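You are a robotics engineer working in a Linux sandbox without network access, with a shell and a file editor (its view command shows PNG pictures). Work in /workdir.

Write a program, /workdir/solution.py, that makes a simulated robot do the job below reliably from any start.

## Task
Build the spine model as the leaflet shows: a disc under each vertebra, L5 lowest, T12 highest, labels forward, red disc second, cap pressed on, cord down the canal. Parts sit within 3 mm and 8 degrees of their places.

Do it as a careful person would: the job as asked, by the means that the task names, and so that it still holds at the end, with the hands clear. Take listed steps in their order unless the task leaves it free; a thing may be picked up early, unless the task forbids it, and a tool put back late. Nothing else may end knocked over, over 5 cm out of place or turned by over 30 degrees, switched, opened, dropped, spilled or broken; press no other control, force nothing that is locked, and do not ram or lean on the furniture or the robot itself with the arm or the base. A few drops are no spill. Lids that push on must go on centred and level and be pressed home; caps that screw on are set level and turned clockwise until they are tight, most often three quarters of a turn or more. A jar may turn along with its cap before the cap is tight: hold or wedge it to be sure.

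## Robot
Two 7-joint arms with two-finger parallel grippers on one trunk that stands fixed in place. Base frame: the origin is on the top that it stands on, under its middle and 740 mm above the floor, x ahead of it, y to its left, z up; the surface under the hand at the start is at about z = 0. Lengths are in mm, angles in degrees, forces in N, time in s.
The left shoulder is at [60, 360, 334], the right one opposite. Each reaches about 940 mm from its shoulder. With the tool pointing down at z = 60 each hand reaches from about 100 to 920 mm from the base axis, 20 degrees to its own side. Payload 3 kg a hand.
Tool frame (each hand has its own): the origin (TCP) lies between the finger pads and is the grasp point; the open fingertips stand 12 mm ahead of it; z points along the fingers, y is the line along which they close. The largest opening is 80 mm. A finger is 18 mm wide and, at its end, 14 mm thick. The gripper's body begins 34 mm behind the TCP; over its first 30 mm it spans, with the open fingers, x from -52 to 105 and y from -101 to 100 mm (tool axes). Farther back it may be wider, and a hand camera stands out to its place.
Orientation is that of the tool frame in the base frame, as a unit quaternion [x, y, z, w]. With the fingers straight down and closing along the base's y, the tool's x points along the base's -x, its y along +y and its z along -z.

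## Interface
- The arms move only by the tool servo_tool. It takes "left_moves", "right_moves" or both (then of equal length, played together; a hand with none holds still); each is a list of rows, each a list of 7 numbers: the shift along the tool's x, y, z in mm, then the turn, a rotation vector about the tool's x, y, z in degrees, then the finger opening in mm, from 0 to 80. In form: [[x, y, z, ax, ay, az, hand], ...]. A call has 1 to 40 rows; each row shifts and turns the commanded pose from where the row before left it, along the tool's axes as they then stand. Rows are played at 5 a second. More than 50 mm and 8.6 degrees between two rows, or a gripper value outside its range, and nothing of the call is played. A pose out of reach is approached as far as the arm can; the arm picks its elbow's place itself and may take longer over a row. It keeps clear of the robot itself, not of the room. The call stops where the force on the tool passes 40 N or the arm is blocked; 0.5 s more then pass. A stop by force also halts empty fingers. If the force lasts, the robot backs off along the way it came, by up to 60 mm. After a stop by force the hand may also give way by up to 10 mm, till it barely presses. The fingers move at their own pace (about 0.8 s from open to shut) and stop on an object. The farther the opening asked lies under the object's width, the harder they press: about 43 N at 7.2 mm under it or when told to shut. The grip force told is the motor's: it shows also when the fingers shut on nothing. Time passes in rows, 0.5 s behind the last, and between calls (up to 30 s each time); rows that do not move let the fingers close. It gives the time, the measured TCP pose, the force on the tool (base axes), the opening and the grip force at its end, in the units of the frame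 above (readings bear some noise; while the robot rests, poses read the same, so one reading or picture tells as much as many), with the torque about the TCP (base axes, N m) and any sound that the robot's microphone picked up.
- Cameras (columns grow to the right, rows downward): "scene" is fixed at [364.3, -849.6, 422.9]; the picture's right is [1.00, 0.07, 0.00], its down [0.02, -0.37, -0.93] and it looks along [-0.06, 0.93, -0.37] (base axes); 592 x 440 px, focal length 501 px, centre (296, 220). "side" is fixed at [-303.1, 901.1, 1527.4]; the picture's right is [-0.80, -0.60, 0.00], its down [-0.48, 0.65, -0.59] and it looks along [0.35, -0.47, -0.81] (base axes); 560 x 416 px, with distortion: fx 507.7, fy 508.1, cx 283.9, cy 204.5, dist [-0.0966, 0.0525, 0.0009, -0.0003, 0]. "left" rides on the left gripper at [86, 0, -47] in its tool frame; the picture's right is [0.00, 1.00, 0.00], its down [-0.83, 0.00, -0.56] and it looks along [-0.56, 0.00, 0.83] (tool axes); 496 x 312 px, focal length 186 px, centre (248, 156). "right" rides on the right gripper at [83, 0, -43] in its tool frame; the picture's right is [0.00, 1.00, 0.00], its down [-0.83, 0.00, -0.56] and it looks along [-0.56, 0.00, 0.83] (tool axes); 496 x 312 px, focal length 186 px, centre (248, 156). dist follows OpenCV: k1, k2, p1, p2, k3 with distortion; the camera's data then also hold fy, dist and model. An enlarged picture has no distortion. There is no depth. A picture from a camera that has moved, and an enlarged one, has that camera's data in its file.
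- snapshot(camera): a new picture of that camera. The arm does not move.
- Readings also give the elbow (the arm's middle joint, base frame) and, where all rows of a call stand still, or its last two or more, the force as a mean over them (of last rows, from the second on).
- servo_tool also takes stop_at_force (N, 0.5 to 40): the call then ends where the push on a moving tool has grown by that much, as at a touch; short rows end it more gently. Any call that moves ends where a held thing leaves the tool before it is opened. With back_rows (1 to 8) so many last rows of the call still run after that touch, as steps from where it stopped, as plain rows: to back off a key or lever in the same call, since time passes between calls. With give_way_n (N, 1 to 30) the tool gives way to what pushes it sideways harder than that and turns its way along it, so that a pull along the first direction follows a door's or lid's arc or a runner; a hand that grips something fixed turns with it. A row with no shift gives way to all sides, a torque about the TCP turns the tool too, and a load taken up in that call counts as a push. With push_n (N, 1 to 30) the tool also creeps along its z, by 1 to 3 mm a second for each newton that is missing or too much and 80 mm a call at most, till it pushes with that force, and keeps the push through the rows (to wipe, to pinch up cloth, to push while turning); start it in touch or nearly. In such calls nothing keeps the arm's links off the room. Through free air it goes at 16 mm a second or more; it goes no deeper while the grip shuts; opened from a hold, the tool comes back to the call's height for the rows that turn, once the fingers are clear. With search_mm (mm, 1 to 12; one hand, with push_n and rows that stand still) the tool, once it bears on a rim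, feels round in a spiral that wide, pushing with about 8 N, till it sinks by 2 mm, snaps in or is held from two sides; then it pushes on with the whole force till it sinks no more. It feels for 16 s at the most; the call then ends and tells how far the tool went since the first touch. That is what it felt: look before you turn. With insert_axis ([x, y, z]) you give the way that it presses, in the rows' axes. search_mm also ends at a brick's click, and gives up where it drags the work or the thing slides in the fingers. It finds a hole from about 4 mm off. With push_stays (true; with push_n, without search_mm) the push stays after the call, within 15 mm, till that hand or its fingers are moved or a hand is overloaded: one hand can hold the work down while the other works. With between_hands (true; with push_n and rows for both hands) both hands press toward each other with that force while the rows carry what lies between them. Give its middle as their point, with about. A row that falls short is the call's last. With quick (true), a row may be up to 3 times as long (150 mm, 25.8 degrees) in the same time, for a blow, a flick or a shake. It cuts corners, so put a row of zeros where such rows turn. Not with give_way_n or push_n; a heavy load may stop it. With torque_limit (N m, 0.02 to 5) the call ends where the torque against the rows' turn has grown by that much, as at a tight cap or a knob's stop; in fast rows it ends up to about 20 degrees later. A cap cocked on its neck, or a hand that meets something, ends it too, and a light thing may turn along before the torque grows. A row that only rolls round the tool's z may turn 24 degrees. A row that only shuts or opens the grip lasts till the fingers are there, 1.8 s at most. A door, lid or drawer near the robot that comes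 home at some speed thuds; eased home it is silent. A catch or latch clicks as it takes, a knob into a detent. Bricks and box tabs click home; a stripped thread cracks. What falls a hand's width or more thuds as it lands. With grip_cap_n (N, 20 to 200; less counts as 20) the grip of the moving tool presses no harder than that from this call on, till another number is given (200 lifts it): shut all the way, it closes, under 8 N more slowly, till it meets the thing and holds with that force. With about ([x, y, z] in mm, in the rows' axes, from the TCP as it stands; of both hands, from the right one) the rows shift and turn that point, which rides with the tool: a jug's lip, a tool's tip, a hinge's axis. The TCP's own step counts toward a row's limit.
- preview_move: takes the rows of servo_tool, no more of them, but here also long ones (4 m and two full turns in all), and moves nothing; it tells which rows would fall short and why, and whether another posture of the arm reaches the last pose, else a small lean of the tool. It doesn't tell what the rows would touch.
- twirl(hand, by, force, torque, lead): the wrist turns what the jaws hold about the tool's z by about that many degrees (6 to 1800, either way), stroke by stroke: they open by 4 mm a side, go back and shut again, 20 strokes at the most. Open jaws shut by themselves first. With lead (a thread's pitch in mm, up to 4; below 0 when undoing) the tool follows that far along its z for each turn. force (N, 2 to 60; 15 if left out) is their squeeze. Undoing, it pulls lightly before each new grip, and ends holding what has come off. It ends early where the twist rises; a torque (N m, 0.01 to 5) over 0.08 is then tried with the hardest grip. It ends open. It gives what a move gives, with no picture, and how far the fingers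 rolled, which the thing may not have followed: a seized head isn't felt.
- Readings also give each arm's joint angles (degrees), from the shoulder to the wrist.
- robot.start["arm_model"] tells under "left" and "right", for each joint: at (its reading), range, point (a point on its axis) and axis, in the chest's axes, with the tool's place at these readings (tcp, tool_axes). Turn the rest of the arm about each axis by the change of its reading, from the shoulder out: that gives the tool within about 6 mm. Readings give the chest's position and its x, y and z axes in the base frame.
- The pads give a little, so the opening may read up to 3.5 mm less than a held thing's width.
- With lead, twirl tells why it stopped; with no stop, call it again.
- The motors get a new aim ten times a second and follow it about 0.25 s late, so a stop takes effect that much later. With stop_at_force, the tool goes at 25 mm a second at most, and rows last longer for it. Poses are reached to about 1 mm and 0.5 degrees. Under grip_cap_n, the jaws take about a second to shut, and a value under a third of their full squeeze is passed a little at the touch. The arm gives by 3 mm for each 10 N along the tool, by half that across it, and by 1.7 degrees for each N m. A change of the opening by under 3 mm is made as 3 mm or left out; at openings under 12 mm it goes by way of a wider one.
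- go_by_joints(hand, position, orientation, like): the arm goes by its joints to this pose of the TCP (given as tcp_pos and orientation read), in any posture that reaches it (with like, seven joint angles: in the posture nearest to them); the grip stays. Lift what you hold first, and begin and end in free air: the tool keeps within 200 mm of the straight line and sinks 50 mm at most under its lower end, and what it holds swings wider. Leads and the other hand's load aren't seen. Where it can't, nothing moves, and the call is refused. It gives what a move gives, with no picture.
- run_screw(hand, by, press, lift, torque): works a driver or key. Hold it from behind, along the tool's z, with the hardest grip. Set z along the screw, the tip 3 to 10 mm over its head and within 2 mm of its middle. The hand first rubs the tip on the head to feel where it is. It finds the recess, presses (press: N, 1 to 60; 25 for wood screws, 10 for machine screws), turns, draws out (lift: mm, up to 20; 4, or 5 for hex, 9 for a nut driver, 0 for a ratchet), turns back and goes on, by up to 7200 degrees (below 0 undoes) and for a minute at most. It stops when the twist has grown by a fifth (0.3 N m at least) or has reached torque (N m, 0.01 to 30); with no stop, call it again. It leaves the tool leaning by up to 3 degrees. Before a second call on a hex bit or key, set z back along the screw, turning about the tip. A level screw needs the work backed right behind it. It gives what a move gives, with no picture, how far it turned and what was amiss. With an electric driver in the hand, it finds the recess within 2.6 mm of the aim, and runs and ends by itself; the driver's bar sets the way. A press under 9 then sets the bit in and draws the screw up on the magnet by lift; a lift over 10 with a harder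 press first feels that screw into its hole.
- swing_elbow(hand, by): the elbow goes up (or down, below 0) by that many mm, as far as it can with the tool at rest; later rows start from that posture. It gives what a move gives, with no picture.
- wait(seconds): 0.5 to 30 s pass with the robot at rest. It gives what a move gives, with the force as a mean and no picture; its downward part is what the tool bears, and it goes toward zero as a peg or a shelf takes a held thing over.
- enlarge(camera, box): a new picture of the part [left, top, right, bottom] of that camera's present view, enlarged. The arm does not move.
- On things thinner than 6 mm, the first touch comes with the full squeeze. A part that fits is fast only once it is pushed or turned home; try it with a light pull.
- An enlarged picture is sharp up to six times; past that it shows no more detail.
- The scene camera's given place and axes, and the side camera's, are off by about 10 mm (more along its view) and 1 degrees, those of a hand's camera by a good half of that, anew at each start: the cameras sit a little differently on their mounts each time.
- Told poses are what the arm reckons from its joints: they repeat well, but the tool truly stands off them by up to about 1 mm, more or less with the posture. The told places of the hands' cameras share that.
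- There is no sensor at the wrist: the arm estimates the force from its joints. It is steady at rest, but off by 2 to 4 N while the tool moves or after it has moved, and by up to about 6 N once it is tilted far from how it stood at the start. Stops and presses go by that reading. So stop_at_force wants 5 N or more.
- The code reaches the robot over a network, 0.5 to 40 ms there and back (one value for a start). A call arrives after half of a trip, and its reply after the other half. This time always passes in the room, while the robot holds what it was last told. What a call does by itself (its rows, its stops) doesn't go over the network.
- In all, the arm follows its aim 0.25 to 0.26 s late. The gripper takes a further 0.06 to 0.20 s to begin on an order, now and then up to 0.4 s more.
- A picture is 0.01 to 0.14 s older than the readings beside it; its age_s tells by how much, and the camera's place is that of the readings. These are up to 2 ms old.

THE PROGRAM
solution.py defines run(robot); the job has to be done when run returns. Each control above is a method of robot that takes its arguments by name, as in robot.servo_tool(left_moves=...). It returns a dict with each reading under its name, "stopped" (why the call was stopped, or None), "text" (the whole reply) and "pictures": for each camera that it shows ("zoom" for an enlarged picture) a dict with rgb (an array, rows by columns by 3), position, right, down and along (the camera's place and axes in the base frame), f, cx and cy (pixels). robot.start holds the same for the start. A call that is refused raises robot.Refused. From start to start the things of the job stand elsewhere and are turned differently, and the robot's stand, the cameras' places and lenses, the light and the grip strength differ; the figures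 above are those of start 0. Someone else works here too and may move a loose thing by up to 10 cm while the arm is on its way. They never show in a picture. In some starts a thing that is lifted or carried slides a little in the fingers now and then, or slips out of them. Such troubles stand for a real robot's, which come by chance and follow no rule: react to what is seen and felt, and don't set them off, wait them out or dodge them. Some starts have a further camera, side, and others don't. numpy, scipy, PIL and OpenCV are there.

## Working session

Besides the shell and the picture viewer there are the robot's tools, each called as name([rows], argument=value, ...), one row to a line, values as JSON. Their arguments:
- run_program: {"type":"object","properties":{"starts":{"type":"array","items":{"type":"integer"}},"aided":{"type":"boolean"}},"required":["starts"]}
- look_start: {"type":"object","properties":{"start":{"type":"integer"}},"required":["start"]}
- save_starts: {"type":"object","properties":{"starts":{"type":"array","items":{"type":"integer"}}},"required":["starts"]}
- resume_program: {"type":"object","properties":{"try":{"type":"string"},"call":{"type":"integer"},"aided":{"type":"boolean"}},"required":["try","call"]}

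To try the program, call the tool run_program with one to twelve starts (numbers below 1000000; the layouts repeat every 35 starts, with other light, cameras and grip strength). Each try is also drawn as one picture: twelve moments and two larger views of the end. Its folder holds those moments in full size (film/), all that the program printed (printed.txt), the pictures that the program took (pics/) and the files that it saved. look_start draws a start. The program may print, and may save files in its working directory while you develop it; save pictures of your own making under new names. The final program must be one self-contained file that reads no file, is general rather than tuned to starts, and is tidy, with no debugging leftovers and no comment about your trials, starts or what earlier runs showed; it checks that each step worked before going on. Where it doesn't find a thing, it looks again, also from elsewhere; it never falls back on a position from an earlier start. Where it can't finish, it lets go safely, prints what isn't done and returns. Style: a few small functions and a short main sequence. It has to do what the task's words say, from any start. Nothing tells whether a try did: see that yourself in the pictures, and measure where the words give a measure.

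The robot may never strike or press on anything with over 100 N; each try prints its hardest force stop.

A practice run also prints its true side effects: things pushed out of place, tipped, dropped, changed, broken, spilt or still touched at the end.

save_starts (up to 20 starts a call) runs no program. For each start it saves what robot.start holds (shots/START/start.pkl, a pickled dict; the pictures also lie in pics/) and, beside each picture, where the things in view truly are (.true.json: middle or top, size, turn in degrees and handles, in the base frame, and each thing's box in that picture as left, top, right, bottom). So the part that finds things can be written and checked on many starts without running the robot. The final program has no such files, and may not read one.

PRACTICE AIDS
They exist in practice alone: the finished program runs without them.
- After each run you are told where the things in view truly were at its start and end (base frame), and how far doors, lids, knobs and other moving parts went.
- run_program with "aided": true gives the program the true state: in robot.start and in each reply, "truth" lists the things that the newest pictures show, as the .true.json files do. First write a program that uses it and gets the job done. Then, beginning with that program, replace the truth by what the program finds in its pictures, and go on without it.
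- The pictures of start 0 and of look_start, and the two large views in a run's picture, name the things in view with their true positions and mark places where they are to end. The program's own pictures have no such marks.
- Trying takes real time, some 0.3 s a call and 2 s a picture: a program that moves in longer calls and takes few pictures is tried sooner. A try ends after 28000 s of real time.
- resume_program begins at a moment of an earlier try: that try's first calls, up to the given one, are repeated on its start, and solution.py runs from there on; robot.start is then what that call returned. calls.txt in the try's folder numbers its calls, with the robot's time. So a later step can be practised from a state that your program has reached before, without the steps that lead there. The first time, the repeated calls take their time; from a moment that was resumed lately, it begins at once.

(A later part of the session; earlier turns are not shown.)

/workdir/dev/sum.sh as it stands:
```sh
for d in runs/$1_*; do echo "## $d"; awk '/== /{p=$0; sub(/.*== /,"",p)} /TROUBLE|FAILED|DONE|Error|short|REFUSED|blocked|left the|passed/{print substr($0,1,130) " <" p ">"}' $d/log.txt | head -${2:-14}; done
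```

run_program(starts=[30,18,19,20,21,22,23,24,33], aided=true)

```text
start 30: the program ran to its end; ended at 691 s after 637 calls; force stops 0; side effects: none; picture: runs/026_start30/film.png
truly, at the start (base frame, mm): sacrum stand middle [255.0, 14.0, 161.0], turned -65.0 degrees; spinal disc middle [216.0, -341.0, 9.0], turned -110.0 degrees; purple-tipped vertebra middle [350.0, 289.0, 20.0], turned -85.0 degrees; bulging disc middle [301.0, -256.0, 9.0], turned -96.0 degrees; blue-tipped vertebra middle [242.0, 385.0, 20.0], turned -94.0 degrees; spinal disc middle [233.0, -190.0, 9.0], turned -86.0 degrees; green-tipped vertebra middle [351.0, 187.0, 20.0], turned -90.0 degrees; spinal disc middle [301.0, -322.0, 9.0], turned -81.0 degrees; yellow-tipped vertebra middle [243.0, 289.0, 20.0], turned -85.0 degrees; spinal disc middle [233.0, -256.0, 9.0], turned -96.0 degrees; orange-tipped vertebra middle [351.0, 385.0, 20.0], turned -94.0 degrees; spinal disc middle [301.0, -190.0, 9.0], turned -86.0 degrees; red-tipped vertebra middle [244.0, 186.0, 20.0], turned -90.0 degrees; spinal cord rod middle [381.0, -278.0, 18.0], turned 180.0 degrees; end cap middle [278.0, -433.0, 12.0], turned -143.0 degrees; health booklet middle [684.0, -126.0, 388.0], turned -90.0 degrees
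truly, at the end (base frame, mm): sacrum stand middle [255.0, 14.0, 161.0], turned -65.0 degrees; spinal disc middle [245.0, 10.0, 173.0], turned -65.0 degrees; purple-tipped vertebra middle [269.0, 21.0, 125.0], turned -66.0 degrees; bulging disc middle [246.0, 10.0, 139.0], turned -64.0 degrees; blue-tipped vertebra middle [269.0, 21.0, 159.0], turned -65.0 degrees; spinal disc middle [245.0, 10.0, 274.0], turned -65.0 degrees; green-tipped vertebra middle [269.0, 21.0, 193.0], turned -65.0 degrees; spinal disc middle [245.0, 10.0, 105.0], turned -65.0 degrees; yellow-tipped vertebra middle [268.0, 23.0, 227.0], turned -61.0 degrees; spinal disc middle [245.0, 10.0, 207.0], turned -65.0 degrees; orange-tipped vertebra middle [269.0, 21.0, 261.0], turned -65.0 degrees; spinal disc middle [245.0, 10.0, 240.0], turned -64.0 degrees; red-tipped vertebra middle [269.0, 22.0, 294.0], turned -63.0 degrees; spinal cord rod middle [270.0, 22.0, 224.0], turned -88.0 degrees; end cap middle [245.0, 10.0, 317.0], turned -162.0 degrees; health booklet middle [684.0, 224.0, 388.0], turned -90.0 degrees
The spine model is built.

start 18: the program ran to its end; ended at 806 s after 725 calls; force stops 0; side effects: none; picture: runs/026_start18/film.png
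truly, at the start (base frame, mm): sacrum stand middle [176.0, 25.0, 161.0], turned 141.0 degrees; spinal disc middle [242.0, -280.0, 9.0], turned -86.0 degrees; purple-tipped vertebra middle [363.0, 352.0, 20.0], turned -85.0 degrees; bulging disc middle [316.0, -221.0, 9.0], turned -101.0 degrees; blue-tipped vertebra middle [255.0, 448.0, 20.0], turned -94.0 degrees; spinal disc middle [254.0, -148.0, 9.0], turned -91.0 degrees; green-tipped vertebra middle [367.0, 242.0, 20.0], turned 2.0 degrees; spinal disc middle [309.0, -286.0, 9.0], turned -86.0 degrees; yellow-tipped vertebra middle [255.0, 352.0, 20.0], turned -85.0 degrees; spinal disc middle [248.0, -214.0, 9.0], turned -101.0 degrees; orange-tipped vertebra middle [364.0, 448.0, 20.0], turned -94.0 degrees; spinal disc middle [322.0, -155.0, 9.0], turned -91.0 degrees; red-tipped vertebra middle [256.0, 250.0, 20.0], turned -90.0 degrees; spinal cord rod middle [393.0, -250.0, 18.0], turned 175.0 degrees; end cap middle [268.0, -341.0, 16.0], turned -95.0 degrees; health booklet middle [684.0, -76.0, 388.0], turned -90.0 degrees
truly, at the end (base frame, mm): sacrum stand middle [177.0, 25.0, 161.0], turned 141.0 degrees; spinal disc middle [183.0, 33.0, 173.0], turned -39.0 degrees; purple-tipped vertebra middle [167.0, 13.0, 125.0], turned 141.0 degrees; bulging disc middle [183.0, 33.0, 139.0], turned -38.0 degrees; blue-tipped vertebra middle [168.0, 12.0, 159.0], turned 144.0 degrees; spinal disc middle [183.0, 33.0, 240.0], turned -38.0 degrees; green-tipped vertebra middle [167.0, 12.0, 193.0], turned 143.0 degrees; spinal disc middle [183.0, 33.0, 105.0], turned -39.0 degrees; yellow-tipped vertebra middle [167.0, 12.0, 227.0], turned 143.0 degrees; spinal disc middle [183.0, 33.0, 207.0], turned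 -42.0 degrees; orange-tipped vertebra middle [167.0, 12.0, 261.0], turned 142.0 degrees; spinal disc middle [183.0, 33.0, 274.0], turned 141.0 degrees; red-tipped vertebra middle [166.0, 12.0, 294.0], turned 141.0 degrees; spinal cord rod middle [166.0, 11.0, 224.0], turned -91.0 degrees; end cap middle [183.0, 33.0, 317.0], turned -90.0 degrees; health booklet middle [684.0, 274.0, 388.0], turned -90.0 degrees
The spine model is built.

start 19: the program ran to its end; ended at 1102 s after 885 calls; force stops 0; side effects: none; picture: runs/026_start19/film.png
truly, at the start (base frame, mm): sacrum stand middle [314.0, 43.0, 161.0], turned 1.0 degrees; spinal disc middle [285.0, -331.0, 9.0], turned -6.0 degrees; purple-tipped vertebra middle [362.0, 330.0, 20.0], turned -88.0 degrees; bulging disc middle [301.0, -206.0, 9.0], turned -96.0 degrees; blue-tipped vertebra middle [261.0, 443.0, 20.0], turned -12.0 degrees; spinal disc middle [233.0, -140.0, 9.0], turned -86.0 degrees; green-tipped vertebra middle [358.0, 228.0, 20.0], turned -93.0 degrees; spinal disc middle [301.0, -272.0, 9.0], turned -81.0 degrees; yellow-tipped vertebra middle [255.0, 335.0, 20.0], turned -88.0 degrees; spinal disc middle [233.0, -206.0, 9.0], turned -96.0 degrees; orange-tipped vertebra middle [368.0, 426.0, 20.0], turned -97.0 degrees; spinal disc middle [301.0, -140.0, 9.0], turned -86.0 degrees; red-tipped vertebra middle [251.0, 233.0, 20.0], turned -93.0 degrees; spinal cord rod middle [381.0, -228.0, 18.0], turned 180.0 degrees; end cap middle [239.0, -393.0, 12.0], turned 177.0 degrees; health booklet middle [684.0, -76.0, 388.0], turned -90.0 degrees
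truly, at the end (base frame, mm): sacrum stand middle [312.0, 45.0, 161.0], turned -1.0 degrees; spinal disc middle [312.0, 36.0, 173.0], turned -2.0 degrees; purple-tipped vertebra middle [313.0, 61.0, 125.0], turned -2.0 degrees; bulging disc middle [312.0, 35.0, 139.0], turned -178.0 degrees; blue-tipped vertebra middle [313.0, 61.0, 159.0], turned -1.0 degrees; spinal disc middle [250.0, 24.0, 19.0], turned 49.0 degrees; green-tipped vertebra middle [311.0, 62.0, 193.0], turned 2.0 degrees; spinal disc middle [312.0, 36.0, 105.0], turned -1.0 degrees; yellow-tipped vertebra middle [313.0, 62.0, 227.0], turned -2.0 degrees; spinal disc middle [312.0, 35.0, 207.0], turned 179.0 degrees; orange-tipped vertebra middle [313.0, 62.0, 261.0], turned -1.0 degrees; spinal disc middle [312.0, 36.0, 240.0], turned -3.0 degrees; red-tipped vertebra middle [251.0, 233.0, 20.0], turned -93.0 degrees; spinal cord rod middle [381.0, -228.0, 18.0], turned 180.0 degrees; end cap middle [239.0, -393.0, 12.0], turned 177.0 degrees; health booklet middle [684.0, 274.0, 388.0], turned -90.0 degrees
Stopped: a blue disc could not be mounted. Not mounted: a blue disc, T12, the cap, the cord

start 20: the program ran to its end; ended at 755 s after 680 calls; force stops 0; side effects: none; picture: runs/026_start20/film.png
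truly, at the start (base frame, mm): sacrum stand middle [282.0, 58.0, 161.0], turned -20.0 degrees; spinal disc middle [234.0, -274.0, 9.0], turned -82.0 degrees; purple-tipped vertebra middle [358.0, 336.0, 20.0], turned -82.0 degrees; bulging disc middle [303.0, -209.0, 9.0], turned -97.0 degrees; blue-tipped vertebra middle [246.0, 427.0, 20.0], turned -91.0 degrees; spinal disc middle [236.0, -142.0, 9.0], turned -87.0 degrees; green-tipped vertebra middle [363.0, 234.0, 20.0], turned -87.0 degrees; spinal disc middle [302.0, -275.0, 9.0], turned -82.0 degrees; yellow-tipped vertebra middle [251.0, 331.0, 20.0], turned -82.0 degrees; spinal disc middle [235.0, -208.0, 9.0], turned -97.0 degrees; orange-tipped vertebra middle [354.0, 432.0, 20.0], turned -91.0 degrees; spinal disc middle [304.0, -143.0, 9.0], turned -87.0 degrees; red-tipped vertebra middle [256.0, 229.0, 20.0], turned -87.0 degrees; spinal cord rod middle [383.0, -232.0, 18.0], turned 179.0 degrees; end cap middle [266.0, -333.0, 16.0], turned -91.0 degrees; health booklet middle [684.0, 274.0, 388.0], turned -90.0 degrees
truly, at the end (base frame, mm): sacrum stand middle [282.0, 58.0, 161.0], turned -20.0 degrees; spinal disc middle [278.0, 48.0, 173.0], turned -21.0 degrees; purple-tipped vertebra middle [288.0, 72.0, 125.0], turned -21.0 degrees; bulging disc middle [278.0, 48.0, 139.0], turned -20.0 degrees; blue-tipped vertebra middle [288.0, 72.0, 159.0], turned -19.0 degrees; spinal disc middle [279.0, 48.0, 274.0], turned -18.0 degrees; green-tipped vertebra middle [289.0, 72.0, 193.0], turned -23.0 degrees; spinal disc middle [278.0, 48.0, 105.0], turned -20.0 degrees; yellow-tipped vertebra middle [288.0, 73.0, 227.0], turned -20.0 degrees; spinal disc middle [279.0, 48.0, 207.0], turned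 -20.0 degrees; orange-tipped vertebra middle [288.0, 73.0, 261.0], turned -20.0 degrees; spinal disc middle [278.0, 48.0, 240.0], turned -20.0 degrees; red-tipped vertebra middle [289.0, 73.0, 294.0], turned -21.0 degrees; spinal cord rod middle [288.0, 75.0, 224.0], turned -79.0 degrees; end cap middle [279.0, 48.0, 317.0], turned -111.0 degrees; health booklet middle [684.0, 274.0, 388.0], turned -90.0 degrees
The spine model is built.

start 21: the program ran to its end; ended at 851 s after 778 calls; force stops 0; side effects: none; picture: runs/026_start21/film.png
truly, at the start (base frame, mm): sacrum stand middle [262.0, 57.0, 161.0], turned -36.0 degrees; spinal disc middle [241.0, -271.0, 9.0], turned -77.0 degrees; purple-tipped vertebra middle [350.0, 345.0, 20.0], turned -85.0 degrees; bulging disc middle [304.0, -200.0, 9.0], turned -92.0 degrees; blue-tipped vertebra middle [237.0, 467.0, 20.0], turned 89.0 degrees; spinal disc middle [232.0, -139.0, 9.0], turned -82.0 degrees; green-tipped vertebra middle [350.0, 243.0, 20.0], turned -90.0 degrees; spinal disc middle [309.0, -266.0, 9.0], turned -77.0 degrees; yellow-tipped vertebra middle [243.0, 345.0, 20.0], turned -85.0 degrees; spinal disc middle [237.0, -205.0, 9.0], turned -92.0 degrees; orange-tipped vertebra middle [351.0, 441.0, 20.0], turned -94.0 degrees; spinal disc middle [300.0, -135.0, 9.0], turned -82.0 degrees; red-tipped vertebra middle [243.0, 243.0, 20.0], turned -90.0 degrees; spinal cord rod middle [386.0, -217.0, 18.0], turned -176.0 degrees; end cap middle [215.0, -342.0, 16.0], turned -35.0 degrees; health booklet middle [684.0, -76.0, 388.0], turned -90.0 degrees
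truly, at the end (base frame, mm): sacrum stand middle [261.0, 57.0, 161.0], turned -37.0 degrees; spinal disc middle [255.0, 49.0, 173.0], turned -34.0 degrees; purple-tipped vertebra middle [270.0, 70.0, 125.0], turned -35.0 degrees; bulging disc middle [255.0, 49.0, 139.0], turned -36.0 degrees; blue-tipped vertebra middle [271.0, 70.0, 159.0], turned -37.0 degrees; spinal disc middle [255.0, 49.0, 274.0], turned -36.0 degrees; green-tipped vertebra middle [272.0, 69.0, 193.0], turned -40.0 degrees; spinal disc middle [255.0, 49.0, 105.0], turned -38.0 degrees; yellow-tipped vertebra middle [270.0, 70.0, 227.0], turned -35.0 degrees; spinal disc middle [255.0, 49.0, 207.0], turned -35.0 degrees; orange-tipped vertebra middle [271.0, 70.0, 261.0], turned -36.0 degrees; spinal disc middle [255.0, 49.0, 240.0], turned -34.0 degrees; red-tipped vertebra middle [273.0, 70.0, 294.0], turned -40.0 degrees; spinal cord rod middle [273.0, 71.0, 224.0], turned -174.0 degrees; end cap middle [255.0, 49.0, 317.0], turned -26.0 degrees; health booklet middle [684.0, 274.0, 388.0], turned -90.0 degrees
The spine model is built.

start 22: the program ran to its end; ended at 322 s after 351 calls; force stops 0; side effects: none; picture: runs/026_start22/film.png
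truly, at the start (base frame, mm): sacrum stand middle [299.0, 74.0, 161.0], turned 90.0 degrees; spinal disc middle [226.0, -256.0, 9.0], turned -93.0 degrees; purple-tipped vertebra middle [355.0, 362.0, 20.0], turned -81.0 degrees; bulging disc middle [306.0, -205.0, 9.0], turned -108.0 degrees; blue-tipped vertebra middle [242.0, 451.0, 20.0], turned -90.0 degrees; spinal disc middle [253.0, -127.0, 9.0], turned -98.0 degrees; green-tipped vertebra middle [362.0, 260.0, 20.0], turned -86.0 degrees; spinal disc middle [292.0, -270.0, 9.0], turned -93.0 degrees; yellow-tipped vertebra middle [248.0, 355.0, 20.0], turned -81.0 degrees; spinal disc middle [240.0, -191.0, 9.0], turned -108.0 degrees; orange-tipped vertebra middle [350.0, 458.0, 20.0], turned -90.0 degrees; spinal disc middle [320.0, -141.0, 9.0], turned -98.0 degrees; red-tipped vertebra middle [255.0, 253.0, 20.0], turned -86.0 degrees; spinal cord rod middle [380.0, -244.0, 18.0], turned 168.0 degrees; end cap middle [231.0, -381.0, 12.0], turned 150.0 degrees; health booklet middle [684.0, -76.0, 388.0], turned -90.0 degrees
truly, at the end (base frame, mm): sacrum stand middle [299.0, 74.0, 161.0], turned 90.0 degrees; spinal disc middle [226.0, -256.0, 9.0], turned -93.0 degrees; purple-tipped vertebra middle [194.0, 67.0, 21.0], turned 87.0 degrees; bulging disc middle [306.0, -205.0, 9.0], turned -108.0 degrees; blue-tipped vertebra middle [242.0, 451.0, 20.0], turned -90.0 degrees; spinal disc middle [253.0, -127.0, 9.0], turned -98.0 degrees; green-tipped vertebra middle [362.0, 260.0, 20.0], turned -86.0 degrees; spinal disc middle [309.0, 74.0, 105.0], turned -91.0 degrees; yellow-tipped vertebra middle [261.0, 328.0, 20.0], turned -79.0 degrees; spinal disc middle [240.0, -191.0, 9.0], turned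 -108.0 degrees; orange-tipped vertebra middle [350.0, 458.0, 20.0], turned -90.0 degrees; spinal disc middle [320.0, -141.0, 9.0], turned -98.0 degrees; red-tipped vertebra middle [255.0, 253.0, 20.0], turned -86.0 degrees; spinal cord rod middle [380.0, -244.0, 18.0], turned 168.0 degrees; end cap middle [231.0, -381.0, 12.0], turned 150.0 degrees; health booklet middle [684.0, 274.0, 388.0], turned -90.0 degrees
Stopped: L5 could not be mounted. Not mounted: L5, the red disc, L4, a blue disc, L3, a blue disc, L2, a blue disc, L1, a blue disc, T12, the cap, the cord

start 23: the program ran to its end; ended at 754 s after 685 calls; force stops 0; side effects: none; picture: runs/026_start23/film.png
truly, at the start (base frame, mm): sacrum stand middle [316.0, 41.0, 161.0], turned 12.0 degrees; spinal disc middle [213.0, -298.0, 9.0], turned -111.0 degrees; purple-tipped vertebra middle [363.0, 352.0, 20.0], turned -85.0 degrees; bulging disc middle [301.0, -206.0, 9.0], turned -96.0 degrees; blue-tipped vertebra middle [255.0, 448.0, 20.0], turned -94.0 degrees; spinal disc middle [233.0, -140.0, 9.0], turned -86.0 degrees; green-tipped vertebra middle [363.0, 250.0, 20.0], turned -90.0 degrees; spinal disc middle [301.0, -272.0, 9.0], turned -81.0 degrees; yellow-tipped vertebra middle [255.0, 352.0, 20.0], turned -85.0 degrees; spinal disc middle [233.0, -206.0, 9.0], turned -96.0 degrees; orange-tipped vertebra middle [364.0, 448.0, 20.0], turned -94.0 degrees; spinal disc middle [301.0, -140.0, 9.0], turned -86.0 degrees; red-tipped vertebra middle [256.0, 250.0, 20.0], turned -90.0 degrees; spinal cord rod middle [381.0, -228.0, 18.0], turned 180.0 degrees; end cap middle [274.0, -349.0, 16.0], turned -170.0 degrees; health booklet middle [684.0, 274.0,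 388.0], turned -90.0 degrees
truly, at the end (base frame, mm): sacrum stand middle [317.0, 40.0, 161.0], turned 12.0 degrees; spinal disc middle [319.0, 31.0, 173.0], turned -169.0 degrees; purple-tipped vertebra middle [313.0, 55.0, 125.0], turned 12.0 degrees; bulging disc middle [319.0, 30.0, 139.0], turned -169.0 degrees; blue-tipped vertebra middle [315.0, 56.0, 159.0], turned 8.0 degrees; spinal disc middle [319.0, 31.0, 240.0], turned -169.0 degrees; green-tipped vertebra middle [314.0, 56.0, 193.0], turned 12.0 degrees; spinal disc middle [319.0, 30.0, 105.0], turned -169.0 degrees; yellow-tipped vertebra middle [315.0, 57.0, 227.0], turned 9.0 degrees; spinal disc middle [318.0, 30.0, 207.0], turned -167.0 degrees; orange-tipped vertebra middle [313.0, 57.0, 261.0], turned 11.0 degrees; spinal disc middle [318.0, 30.0, 274.0], turned -168.0 degrees; red-tipped vertebra middle [314.0, 57.0, 294.0], turned 11.0 degrees; spinal cord rod middle [314.0, 59.0, 224.0], turned -49.0 degrees; end cap middle [319.0, 31.0, 317.0], turned -157.0 degrees; health booklet middle [684.0, 274.0, 388.0], turned -90.0 degrees
The spine model is built.

start 24: the program ran to its end; ended at 831 s after 747 calls; force stops 0; side effects: none; picture: runs/026_start24/film.png
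truly, at the start (base frame, mm): sacrum stand middle [299.0, 44.0, 161.0], turned 62.0 degrees; spinal disc middle [232.0, -255.0, 9.0], turned -84.0 degrees; purple-tipped vertebra middle [352.0, 352.0, 20.0], turned -85.0 degrees; bulging disc middle [304.0, -193.0, 9.0], turned -99.0 degrees; blue-tipped vertebra middle [245.0, 448.0, 20.0], turned -94.0 degrees; spinal disc middle [240.0, -123.0, 9.0], turned -89.0 degrees; green-tipped vertebra middle [352.0, 249.0, 20.0], turned -90.0 degrees; spinal disc middle [300.0, -259.0, 9.0], turned -84.0 degrees; yellow-tipped vertebra middle [245.0, 353.0, 20.0], turned -85.0 degrees; spinal disc middle [236.0, -189.0, 9.0], turned -99.0 degrees; orange-tipped vertebra middle [354.0, 448.0, 20.0], turned -94.0 degrees; spinal disc middle [307.0, -127.0, 9.0], turned -89.0 degrees; red-tipped vertebra middle [245.0, 250.0, 20.0], turned -90.0 degrees; spinal cord rod middle [382.0, -219.0, 18.0], turned 177.0 degrees; end cap middle [274.0, -388.0, 12.0], turned -13.0 degrees; health booklet middle [684.0, -76.0, 388.0], turned -90.0 degrees
truly, at the end (base frame, mm): sacrum stand middle [300.0, 44.0, 161.0], turned 61.0 degrees; spinal disc middle [309.0, 39.0, 173.0], turned -119.0 degrees; purple-tipped vertebra middle [286.0, 51.0, 125.0], turned 63.0 degrees; bulging disc middle [309.0, 39.0, 139.0], turned -119.0 degrees; blue-tipped vertebra middle [286.0, 51.0, 159.0], turned 61.0 degrees; spinal disc middle [308.0, 39.0, 274.0], turned -119.0 degrees; green-tipped vertebra middle [286.0, 51.0, 193.0], turned 62.0 degrees; spinal disc middle [309.0, 39.0, 105.0], turned -117.0 degrees; yellow-tipped vertebra middle [285.0, 51.0, 227.0], turned 62.0 degrees; spinal disc middle [309.0, 39.0, 207.0], turned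 -120.0 degrees; orange-tipped vertebra middle [286.0, 52.0, 261.0], turned 59.0 degrees; spinal disc middle [309.0, 39.0, 240.0], turned 61.0 degrees; red-tipped vertebra middle [285.0, 53.0, 294.0], turned 60.0 degrees; spinal cord rod middle [285.0, 52.0, 224.0], turned -171.0 degrees; end cap middle [309.0, 39.0, 317.0], turned 3.0 degrees; health booklet middle [684.0, 274.0, 388.0], turned -90.0 degrees
The spine model is built.

start 33: the program ran to its end; ended at 832 s after 727 calls; force stops 0; side effects: none; picture: runs/026_start33/film.png
truly, at the start (base frame, mm): sacrum stand middle [206.0, -13.0, 161.0], turned 15.0 degrees; spinal disc middle [233.0, -322.0, 9.0], turned -81.0 degrees; purple-tipped vertebra middle [353.0, 303.0, 20.0], turned -82.0 degrees; bulging disc middle [301.0, -256.0, 9.0], turned -96.0 degrees; blue-tipped vertebra middle [241.0, 394.0, 20.0], turned -91.0 degrees; spinal disc middle [233.0, -190.0, 9.0], turned -86.0 degrees; green-tipped vertebra middle [358.0, 201.0, 20.0], turned -87.0 degrees; spinal disc middle [301.0, -322.0, 9.0], turned -81.0 degrees; yellow-tipped vertebra middle [246.0, 298.0, 20.0], turned -82.0 degrees; spinal disc middle [233.0, -256.0, 9.0], turned -96.0 degrees; orange-tipped vertebra middle [350.0, 399.0, 20.0], turned -91.0 degrees; spinal disc middle [301.0, -190.0, 9.0], turned -86.0 degrees; red-tipped vertebra middle [251.0, 196.0, 20.0], turned -87.0 degrees; spinal cord rod middle [381.0, -278.0, 18.0], turned 180.0 degrees; end cap middle [279.0, -450.0, 12.0], turned 141.0 degrees; health booklet middle [684.0, -126.0, 388.0], turned -90.0 degrees
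truly, at the end (base frame, mm): sacrum stand middle [207.0, -13.0, 161.0], turned 15.0 degrees; spinal disc middle [210.0, -23.0, 173.0], turned -165.0 degrees; purple-tipped vertebra middle [202.0, 2.0, 125.0], turned 18.0 degrees; bulging disc middle [209.0, -23.0, 139.0], turned -168.0 degrees; blue-tipped vertebra middle [203.0, 2.0, 159.0], turned 14.0 degrees; spinal disc middle [209.0, -23.0, 274.0], turned -166.0 degrees; green-tipped vertebra middle [204.0, 2.0, 193.0], turned 13.0 degrees; spinal disc middle [210.0, -23.0, 105.0], turned -165.0 degrees; yellow-tipped vertebra middle [201.0, 2.0, 227.0], turned 18.0 degrees; spinal disc middle [209.0, -23.0, 207.0], turned -165.0 degrees; orange-tipped vertebra middle [202.0, 3.0, 261.0], turned 17.0 degrees; spinal disc middle [209.0, -23.0, 240.0], turned -164.0 degrees; red-tipped vertebra middle [202.0, 3.0, 294.0], turned 15.0 degrees; spinal cord rod middle [202.0, 3.0, 224.0], turned -82.0 degrees; end cap middle [209.0, -23.0, 317.0], turned 158.0 degrees; health booklet middle [684.0, 224.0, 388.0], turned -90.0 degrees
The spine model is built.
```

```bash
cd /workdir && sh dev/sum.sh 026 7; grep "drag \|set down" runs/026_*/log.txt | cut -c10-120 | sed 's/  */ /g'
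```

```text
## runs/026_start18
[427 483s]   ! go_by_joints stopped (right hand): the held thing left the tool; the commanded pose is now the measured one heard:  <a blue disc>
[427 483s] TROUBLE a blue disc slipped out of the fingers <a blue disc>
[725 806s] DONE <the cord>
## runs/026_start19
[228 251s]   ! servo_tool stopped in row 4 (left hand): the held thing left the tool; the commanded pose is now the measured one <L4>
[228 251s] TROUBLE L4 slipped out of the fingers <L4>
[314 361s] REFUSED go_by_joints it found no way there; nothing moved <a blue disc>
[563 658s] REFUSED go_by_joints it found no way there; nothing moved <L1>
[613 718s]   ! go_by_joints stopped (right hand): the held thing left the tool; the commanded pose is now the measured one heard:  <a blue disc>
[613 718s] TROUBLE a blue disc slipped out of the fingers <a blue disc>
[626 732s] TROUBLE the right arm does not reach a blue disc <a blue disc>
## runs/026_start20
[680 755s] DONE <the cord>
## runs/026_start21
[368 416s]   ! servo_tool stopped in row 4 (left hand): the held thing left the tool; the commanded pose is now the measured one <L2>
[368 416s] TROUBLE L2 slipped out of the fingers <L2>
[778 851s] DONE <the cord>
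## runs/026_start22
[127 134s]   ! go_by_joints stopped (left hand): the held thing left the tool; the commanded pose is now the measured one heard: t <L5>
[127 134s] TROUBLE L5 slipped out of the fingers <L5>
[165 162s] TROUBLE the left arm does not reach L5 <L5>
[179 175s] TROUBLE the right arm does not reach L5 <L5>
[193 189s] TROUBLE the left arm does not reach L5 <L5>
[207 203s] TROUBLE the right arm does not reach L5 <L5>
[232 221s] TROUBLE the left arm does not reach L5 <L5>
## runs/026_start23
[177 188s] REFUSED go_by_joints it found no way there; nothing moved <the red disc>
[685 754s] DONE <the cord>
## runs/026_start24
[747 831s] DONE <the cord>
## runs/026_start30
[637 691s] DONE <the cord>
## runs/026_start33
[174 180s] TROUBLE the grip on the red disc is wrong <the red disc>
[727 832s] DONE <the cord>
start19/log.txt:[649 769s] drag [-0.42 0.46 9.75] [ 0.4 -0.5 1.1] [-23.18 -6.21 0. ]
start19/log.txt:[817 1009s] drag [-0.27 -0.37 9.94] [ 0.2 -1.8 2.6] [-23.18 -6.21 0. ]
start21/log.txt:[404 458s] set down [340. 337.8 2. ] -80.26 32
```

```bash
cd /workdir && wc -l src/*.py && cat src/a_head.py src/b_chain.py src/c_arm.py
```

```text
   66 src/a_head.py
   90 src/b_chain.py
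  228 src/c_arm.py
  159 src/d_pic.py
  260 src/e_parts.py
  290 src/f_job.py
  206 src/g_mount.py
 1299 total
"""Builds the spine model: discs and vertebrae onto the rod, the cap on top, the cord down the canal."""
import itertools
from collections import namedtuple
from copy import copy

import cv2
import numpy as np
from scipy import ndimage
from scipy.optimize import least_squares
from scipy.spatial.transform import Rotation

UP = np.array([0.0, 0.0, 1.0])


class Trouble(Exception):
    """A step did not work."""


class Astray(Trouble):
    """The arm does not see or reach a part."""


# ---------------------------------------------------------------- poses (4 x 4 matrices, mm and degrees)

def pose(place=(0, 0, 0), turn=(0, 0, 0)):
    T = np.eye(4)
    T[:3, :3] = Rotation.from_rotvec(turn, degrees=True).as_matrix()
    T[:3, 3] = place
    return T


def flat(place, yaw):
    return pose(place, (0, 0, yaw))


def tool(place, heading, tilt):
    """Tool pose whose hand leans by tilt toward heading; the camera is then on top, at the opposite side."""
    return flat(place, heading) @ pose(turn=(0, 180 + tilt, 0))


def shifted(T, by):
    return pose(by) @ T


def apply(T, points):
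    return np.asarray(points, float) @ T[:3, :3].T + T[:3, 3]


def turn_of(T):
    return Rotation.from_matrix(T[..., :3, :3]).as_rotvec(degrees=True)


def bearing(v):
    return np.degrees(np.arctan2(v[1], v[0]))


def lean(T):
    return np.degrees(np.arccos(np.clip(T[2, 2], -1, 1)))


def norm(v):
    return np.linalg.norm(v, axis=-1)


inv = np.linalg.inv


# ---------------------------------------------------------------- the arms' shape and reach

# Balls (x, y, z, radius) that cover the hand, its camera and the fingers, in the tool frame.
HEEL = (-40, 0, -68, 17)
HAND = [(0, y, z, r) for y in (-78, -39, 0, 39, 78) for z, r in ((-58, 27), (-100, 33))] + [
    (0, -70, -140, 30), (0, 70, -140, 30), (90, 0, -60, 20), (55, 0, -85, 10), HEEL, (0, -42, -5, 16), (0, 42, -5, 16)]
POST = [((-5, 0, 110), (-190, 0, 880), 26), ((-90, 0, 95), (55, 0, 95), 32), ((0, 0, 0), (0, 0, 50), 58)]


def to_segment(points, a, b):
    a, d = np.asarray(a, float), np.subtract(b, a)
    along = np.clip((points - a) @ d / max(d @ d, 1e-9), 0, 1)
    return norm(points - a - along[..., None] * d)


class Chain:
    """One arm's joints, and balls that cover its links. Every method takes a batch of postures."""

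    def __init__(self, model, chest):
        self.zero = np.array(model['at'])
        self.low, self.high = np.array(model['range']).T
        p = self.points = np.array(model['point']) + chest
        a = self.axes = np.array(model['axis']) / norm(model['axis'])[:, None]
        self.tip = pose(np.add(model['tcp'], chest), turn_of(np.array(model['tool_axes']).T))
        self.shoulder = p[0]
        forearm, side = a[4] * ((p[3] - p[4]) @ a[4]), a[0, 2] * a[5]
        balls = [(0, p[0] + k * a[1], 58) for k in (-70, 0, 70)]
        balls += [(0, p[0] - k * UP - j * a[0, 2] * a[1], r) for k, j, r in
                  ((70, 45, 58), (130, 10, 57), (180, 0, 57), (220, 0, 60), (270, 0, 67), (320, 0, 73))]
        balls += [(1, (p[0] + p[2]) / 2, 60), (2, p[3] + 55 * a[3], 60), (2, p[3] - 55 * a[3], 60)]
        balls += [(3, p[4] + k * forearm, 58) for k in (0.95, 0.75)]
        balls += [(4, p[4] + k * forearm + j * side, r) for k, j, r in
                  ((0.55, 0, 58), (0.4, 50, 45), (0.25, 80, 35), (0.12, 80, 42), (0, 80, 52), (0, 10, 50))]
        balls += [(5, apply(self.tip, (0, 0, z)), 48) for z in (-140, -190, -240)]
        self.bare = balls
        self.carry([])

    def carry(self, load):
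        """Sets the balls, in the tool's frame, that ride with the hand."""
        balls = self.bare + [(6, apply(self.tip, b[:3]), b[3]) for b in HAND + load]
        self.link, self.centres, self.radii = (np.array(v) for v in zip(*balls))

    def frames(self, q):
        """The motion of each link from the start posture: (postures, 7, 4, 4)."""
        q = np.atleast_2d(q)
        T = np.zeros(q.shape + (4, 4))
        turns = ((q - self.zero)[..., None] * self.axes).reshape(-1, 3)
        T[..., :3, :3] = Rotation.from_rotvec(turns, degrees=True).as_matrix().reshape(-1, 7, 3, 3)
        T[..., :3, 3] = self.points - np.einsum('njab,jb->nja', T[..., :3, :3], self.points)
        T[..., 3, 3] = 1
        for j in range(1, 7):
            T[:, j] = T[:, j - 1] @ T[:, j]
        return T

    def tools(self, q):
        return self.frames(q)[:, 6] @ self.tip

    def balls(self, q):
        T = self.frames(q)[:, self.link]
        return np.einsum('njab,jb->nja', T[..., :3, :3], self.centres) + T[..., :3, 3]

    def solve(self, goal, q, steps=40):
        """Postures for the goal, each found from its own first guess, and which of them do reach it."""
        q = np.array(np.atleast_2d(q), float)
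        for _ in range(steps):
            T = self.frames(q)
            now = T[:, 6] @ self.tip
            miss = np.hstack([(goal[:3, 3] - now[:, :3, 3]) / 300, np.radians(turn_of(goal @ inv(now)))])
            axes = np.einsum('njab,jb->nja', T[..., :3, :3], self.axes)
            points = np.einsum('njab,jb->nja', T[..., :3, :3], self.points) + T[..., :3, 3]
            J = np.concatenate([np.cross(axes, now[:, None, :3, 3] - points) / 300, axes], 2)
            for _ in range(2):
                step = (J @ np.linalg.solve(J.transpose(0, 2, 1) @ J + 1e-3 * np.eye(6), miss[..., None]))[..., 0]
                J = J * ~((q <= self.low) & (step < 0) | (q >= self.high) & (step > 0))[..., None]
            step /= np.maximum(1, np.abs(step).max(1, keepdims=True) / 0.4)
            q = np.clip(q + np.degrees(step), self.low, self.high)
        return q, norm(miss) < 0.003

    def slack(self, q):
        """Degrees left to the nearest end of a joint."""
        return np.minimum(q - self.low, self.high - q).min(-1)

    def own_gap(self, balls):
        """Room between the wrist or hand and the arm's own column and foot."""
        inner, outer = self.link <= 1, self.link >= 4
        gaps = (norm(balls[:, outer, None] - balls[:, None, inner]) - self.radii[inner]).min(2)
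        heel = self.shoulder * (1, 1, 0) - (75, 0, 0)
        return (np.minimum(gaps, norm(balls[:, outer] - heel) - 100) - self.radii[outer]).min(1)

# ---------------------------------------------------------------- moving

TILT = 34            # at this lean the hand's camera looks straight down, and the rod passes the hand
FLY_Z = 400
BODY_GAP = 33        # the robot keeps at least this far from itself
EASY = 12            # a route with so many mm to spare is an easy one
ROD_TOP = 321


class Room:
    """What the arms have to keep off."""

    def __init__(self):
        self.stand = None        # pose of the rod's foot
        self.middle = -50        # y between the two trays
        self.leaflet = pose((440, 400, 0))       # the middle of its lower edge; it leans back toward the wall
        self.heaps = []          # middle and radius of other things that lie on the table
        self.seen = {}           # where each part was last seen

    def at_rod(self, place):
        return self.stand is not None and norm(place[:2] - self.stand[:2, 3]) < 60

    def gap(self, balls, hand, at_rod):
        x, y, z = np.moveaxis(balls, -1, 0)
        behind = apply(inv(self.leaflet), balls)[..., 0]
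        leaflet = np.max([(0.62 * z - 8 - behind) / 1.2, z - 268, self.middle + 30 - y], 0)
        gaps = [np.clip(self.leaflet[0, 3] + 210, 600, 650) - x, leaflet, np.where(hand, np.inf, z - 36)]
        gaps += [np.maximum(norm(balls[..., :2] - middle) - radius, z - 45) for middle, radius in self.heaps]
        if self.stand is not None:
            sacrum = to_segment(balls, *apply(self.stand, [(-35, 5, 80), (35, 5, 80)])) - 22
            rod = to_segment(balls, *apply(self.stand, [(0, 0, 0), (0, 0, ROD_TOP)])) - 18
            spine = to_segment(balls, *apply(self.stand, [(0, 25, 130), (0, 25, ROD_TOP - 40)])) - 48
            gaps += [sacrum, np.where(hand & at_rod, np.inf, np.minimum(rod, spine))]
        return np.min(gaps, 0)


def between(a, b, step, turn_step=8):
    """Poses on the straight way from a (left out) to b."""
    shift, turn = b[:3, 3] - a[:3, 3], turn_of(inv(a) @ b)
    n = max(1, int(np.ceil(max(norm(shift) / step, norm(turn) / turn_step))))
    return [shifted(a @ pose(turn=turn * k / n), shift * k / n) for k in range(1, n + 1)]


class Arm:
    def __init__(self, robot, side, room):
        self.robot, self.side, self.room = robot, side, room
        self.sign = 1 if side == 'left' else -1
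        self.chain = Chain(robot.start['arm_model'][side], robot.start['chest position'])
        self.other = None
        self.random = np.random.default_rng(0)
        self.opening = self.width = 80
        self.heard = ''                      # the sounds since the fingers last opened or shut
        self.way_down = None                 # a route to a place where the held part may be laid
        self.part = self.load = None         # the held part, and its pose in the tool's frame
        self.read(robot.start)
        self.told_mount = inv(self.T) @ told_pose(robot.start['pictures'][side])
        self.camera_fix, self.white = np.eye(4), 1

    def read(self, reply):
        self.T = pose(reply[self.side + '_tcp_pos'])
        self.T[:3, :3] = Rotation.from_quat(reply[self.side + '_orientation']).as_matrix()
        self.q = np.array(reply[self.side + '_joint angles'])
        before, self.width = self.width, reply[self.side + '_grip_width']
        self.force = np.array(reply[self.side + '_ft_force'])
        self.heard += reply.get('text', '').partition('heard:')[2].partition('\n')[0]
        if self.part and (self.width < 3 or self.width < before - 2 and 'left the tool' in (reply['stopped'] or '')):
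            name = self.part.name
            self.room.seen[name] = self.T[:3, 3] * (1, 1, 0)
            self.hold(None)
            raise Trouble(f'{name} slipped out of the fingers')
        return reply

    def hold(self, part, load=None):
        self.part, self.load = part, load
        self.chain.carry([(*apply(load, ball[:3]), ball[3]) for ball in part.balls] if part else [])

    def rows(self, rows, **options):
        """Plays the rows; tells whether they ran to their end."""
        for k in range(0, len(rows), 40):
            moves = [[*map(float, row), float(self.opening)] for row in rows[k:k + 40]]
            if self.read(self.robot.servo_tool(**{self.side + '_moves': moves}, **options))['stopped']:
                return False
        return True

    def move(self, *route, step=40, touch=None):
        """Goes straight from pose to pose. With touch it stops at that force, and tells whether it got through."""
        path = [self.T]
        for goal in route:
            path += between(path[-1], goal, step)
        steps = [inv(a) @ b for a, b in zip(path, path[1:])]
        through = self.rows([[*s[:3, 3], *turn_of(s)] for s in steps], **({'stop_at_force': touch} if touch else {}))
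        miss = inv(self.T) @ path[-1]
        if not touch and (norm(miss[:3, 3]) > 12 or norm(turn_of(miss)) > 5):
            note('short', miss[:3, 3], turn_of(miss), self.q.round(), self.T[:3, 3])  #D
            raise Trouble(f'the {self.side} arm did not get where it was sent')
        return through

    def rise(self, by, **options):
        return self.move(shifted(self.T, by * UP), **options)

    def grip(self, opening):
        self.hold(None)
        self.opening, self.heard = min(80, opening), ''
        self.rows([[0] * 6])

    def home(self):
        """The pose high over this arm's tray."""
        return tool((390, self.room.middle + 420 * self.sign, FLY_Z), 0, TILT)

    def margin(self, q, at_rod):
        """How many mm each posture has to spare: to the robot itself, to the room and to the joints' ends."""
        chain, other = self.chain, self.other.chain
        balls = chain.balls(q)
        body = [to_segment(balls, a, b) - r for a, b, r in POST]
        body.append((norm(balls[:, :, None] - other.balls(self.other.q)[0]) - other.radii).min(2))
        own = np.minimum((np.min(body, 0) - chain.radii)[:, chain.link > 0].min(1), chain.own_gap(balls)) - BODY_GAP
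        own = np.maximum(own, (own + 8) / 5)       # the robot guards itself, so a little less is worth a try
        room = (self.room.gap(balls, chain.link == 6, at_rod) - chain.radii)[:, chain.link > 0].min(1)
        return np.min([own, room, 3 * (chain.slack(q) - 1)], 0)

    def trace(self, q, route, at_rod):
        """The least margin on the route for each posture that it is begun in, and the postures at its end."""
        least = np.full(len(q), np.inf)
        for a, b in zip(route[:1] + route, route):
            for goal in between(a, b, 45, 14):
                q, reached = self.chain.solve(goal, q, 4)
                least = np.minimum(least, np.where(reached, self.margin(q, at_rod), -np.inf))
        return least, q

    def spare(self, route, at_rod=False, via=()):
        """The least margin on the route and on the straight way to it from where the arm is."""
        there, q = self.trace(self.q[None], [self.T, *via, route[0]], False)
        return min(there, self.trace(q, route, at_rod)[0])[0]

    def postures(self, route, at_rod=False):
        """Postures at the route's first pose from which the whole route is clear, and their margins."""
        guesses = self.random.uniform((-150, -60, -150, 80, -130, 0, -200), (150, 90, 150, 170, 130, 150, 110), (100, 7))
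        q, reached = self.chain.solve(route[-1], np.vstack([self.q, guesses]))
        best = q[np.argsort(np.where(reached, -self.margin(q, at_rod), np.inf))[:16]]
        q, reached = self.chain.solve(route[-1], np.vstack([q[reached], *self.random.normal(best, 12, (4, 16, 7))]), 8)
        q = q[reached & (self.margin(q, at_rod) > 0)]
        if not len(q):
            return q, np.zeros(0)
        q = self.trace(q, route[::-1], at_rod)[1]
        least = self.trace(q, route, at_rod)[0]
        return q[least > 0], least[least > 0]

    def ease(self, route, at_rod=False):
        return self.postures(route, at_rod)[1].max(initial=-1)

    def begin(self, route, at_rod=False):
        """Goes to the route's first pose, in a posture from which the rest is clear."""
        way = between(self.T, route[0], 40)
        arc = [shifted(way[(len(way) - 1) // 2], abs(self.T - route[0])[2, 3] / 2 * UP)]
        if self.spare(route, at_rod, arc) > EASY:
            guess = self.trace(self.q[None], [self.T, *arc, route[0]], False)[1][0]  #D
            self.move(*arc, route[0])
            if np.abs(guess - self.q).max() > 15: note('drift', (self.q - guess).round())  #D
        if self.spare(route, at_rod) > EASY:
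            return self.move(route[0])
        q, least = self.postures(route, at_rod)
        for k in np.argsort(0.04 * norm(q - self.q) - np.minimum(least, 2 * EASY))[:15:3]:
            if self.spare(route, at_rod) < min(EASY, least[k] - 5):
                self.swing(q[k])
                note('swung', self.side, self.spare(route, at_rod), least[k], len(q), self.q.round())  #D
        if self.spare(route, at_rod) < -5:
            raise Trouble(f'the {self.side} arm finds no clear way')
        return self.move(route[0])

    def judge(self, ways):
        """The least margin and the cost of each way through the joints' space."""
        q = np.linspace(ways[:, :-1], ways[:, 1:], int(np.abs(np.diff(ways[0], axis=0)).max() / 7) + 3)[1:]
        T, hand = self.chain.tools(q.reshape(-1, 7)), self.chain.link == 6
        lowest = (self.chain.balls(q.reshape(-1, 7))[:, hand, 2] - self.chain.radii[hand]).min(1)
        margins = np.minimum(self.margin(q.reshape(-1, 7), False), lowest - 30)
        astray = np.maximum(0, np.abs(T[:, :3, 3] - (330, self.room.middle, 350)) - (130, 450, 150)).sum(1)
        tipped = 1 - T[:, 2, :3] @ self.load[:3, 2] if self.part else 0
        costs = np.maximum(0, 2 * EASY - margins) ** 2 + astray + 1000 * tipped
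        length = norm(np.diff(ways, axis=1)).sum(1)
        return margins.reshape(q.shape[:3]).min((0, 2)), costs.reshape(q.shape[:3]).mean((0, 2)) + 0.3 * length

    def swing(self, goal):
        """Goes by the joints to a posture, if the way there can be bent till it is clear."""
        way, here = np.linspace(self.q, goal, 5), self.margin(self.q[None], False)[0]
        bends = np.sin(np.outer(np.arange(5), (1, 2, 3)) * np.pi / 4) * (1, 0.5, 0.3)
        for k in range(30):
            ways = way + bends @ self.random.normal(size=(30, 3, 7)) * np.linspace(0, 25, 30)[:, None, None]
            least, costs = self.judge(ways)
            way, least = ways[costs.argmin()], least[costs.argmin()]
            if k > 6 and least > min(EASY, here - 2):
                break
        note('way', k, least, here, costs.min())  #D
        if least > min(0, here - 2):
            # In short steps, since the robot picks its own way for a long one.
            all(self.step_to(q) for a, b in zip(way, way[1:]) for q in np.linspace(a, b, int(np.abs(b - a).max() / 26) + 2)[1:])

    def step_to(self, q):
        T = self.chain.tools(q)[0]
        try:
            reply = self.robot.go_by_joints(hand=self.side, position=T[:3, 3].tolist(), like=q.tolist(),
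                                            orientation=Rotation.from_matrix(T[:3, :3]).as_quat().tolist())
        except self.robot.Refused:
            return False
        stopped = self.read(reply)['stopped']
        if stopped or np.abs(self.q - q).max() > 12: note('joints off', q.round(), self.q.round(), self.margin(self.q[None], False), T[:3, 3])  #D
        return not stopped and norm(self.chain.balls(q) - self.chain.balls(self.q)).max() < 35

    def camera(self, T):
        return T @ self.told_mount @ self.camera_fix

    def eye_over(self, T, place):
        """The tool's pose, shifted sideways till its camera stands straight over the place."""
        return shifted(T, (place - self.camera(T)[:3, 3]) * (1, 1, 0))

    def picture(self, around=None, radius=0):
        """The hand camera's whole view, or a close-up of a ball in the room."""
        if around is None:
            return Picture(self.robot.snapshot(camera=self.side)['pictures'][self.side], self.camera_fix, self.white)
        whole = Picture(self.robot.start['pictures'][self.side])
        whole.pose = self.camera(self.T)
        ring = whole.pixels(around + radius * np.vstack([whole.pose[:3, :2].T, -whole.pose[:3, :2].T]))
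        size = np.array(whole.rgb.shape[1::-1])
        half = size * np.clip((np.ptp(ring, axis=0) / size).max(), 1 / 6, 0.9) / 2
        middle = np.clip(ring.mean(0), half, size - half)
        reply = self.robot.enlarge(camera=self.side, box=[*(middle - half).tolist(), *(middle + half).tolist()])
        return Picture(reply['pictures']['zoom'], self.camera_fix, self.white)
```

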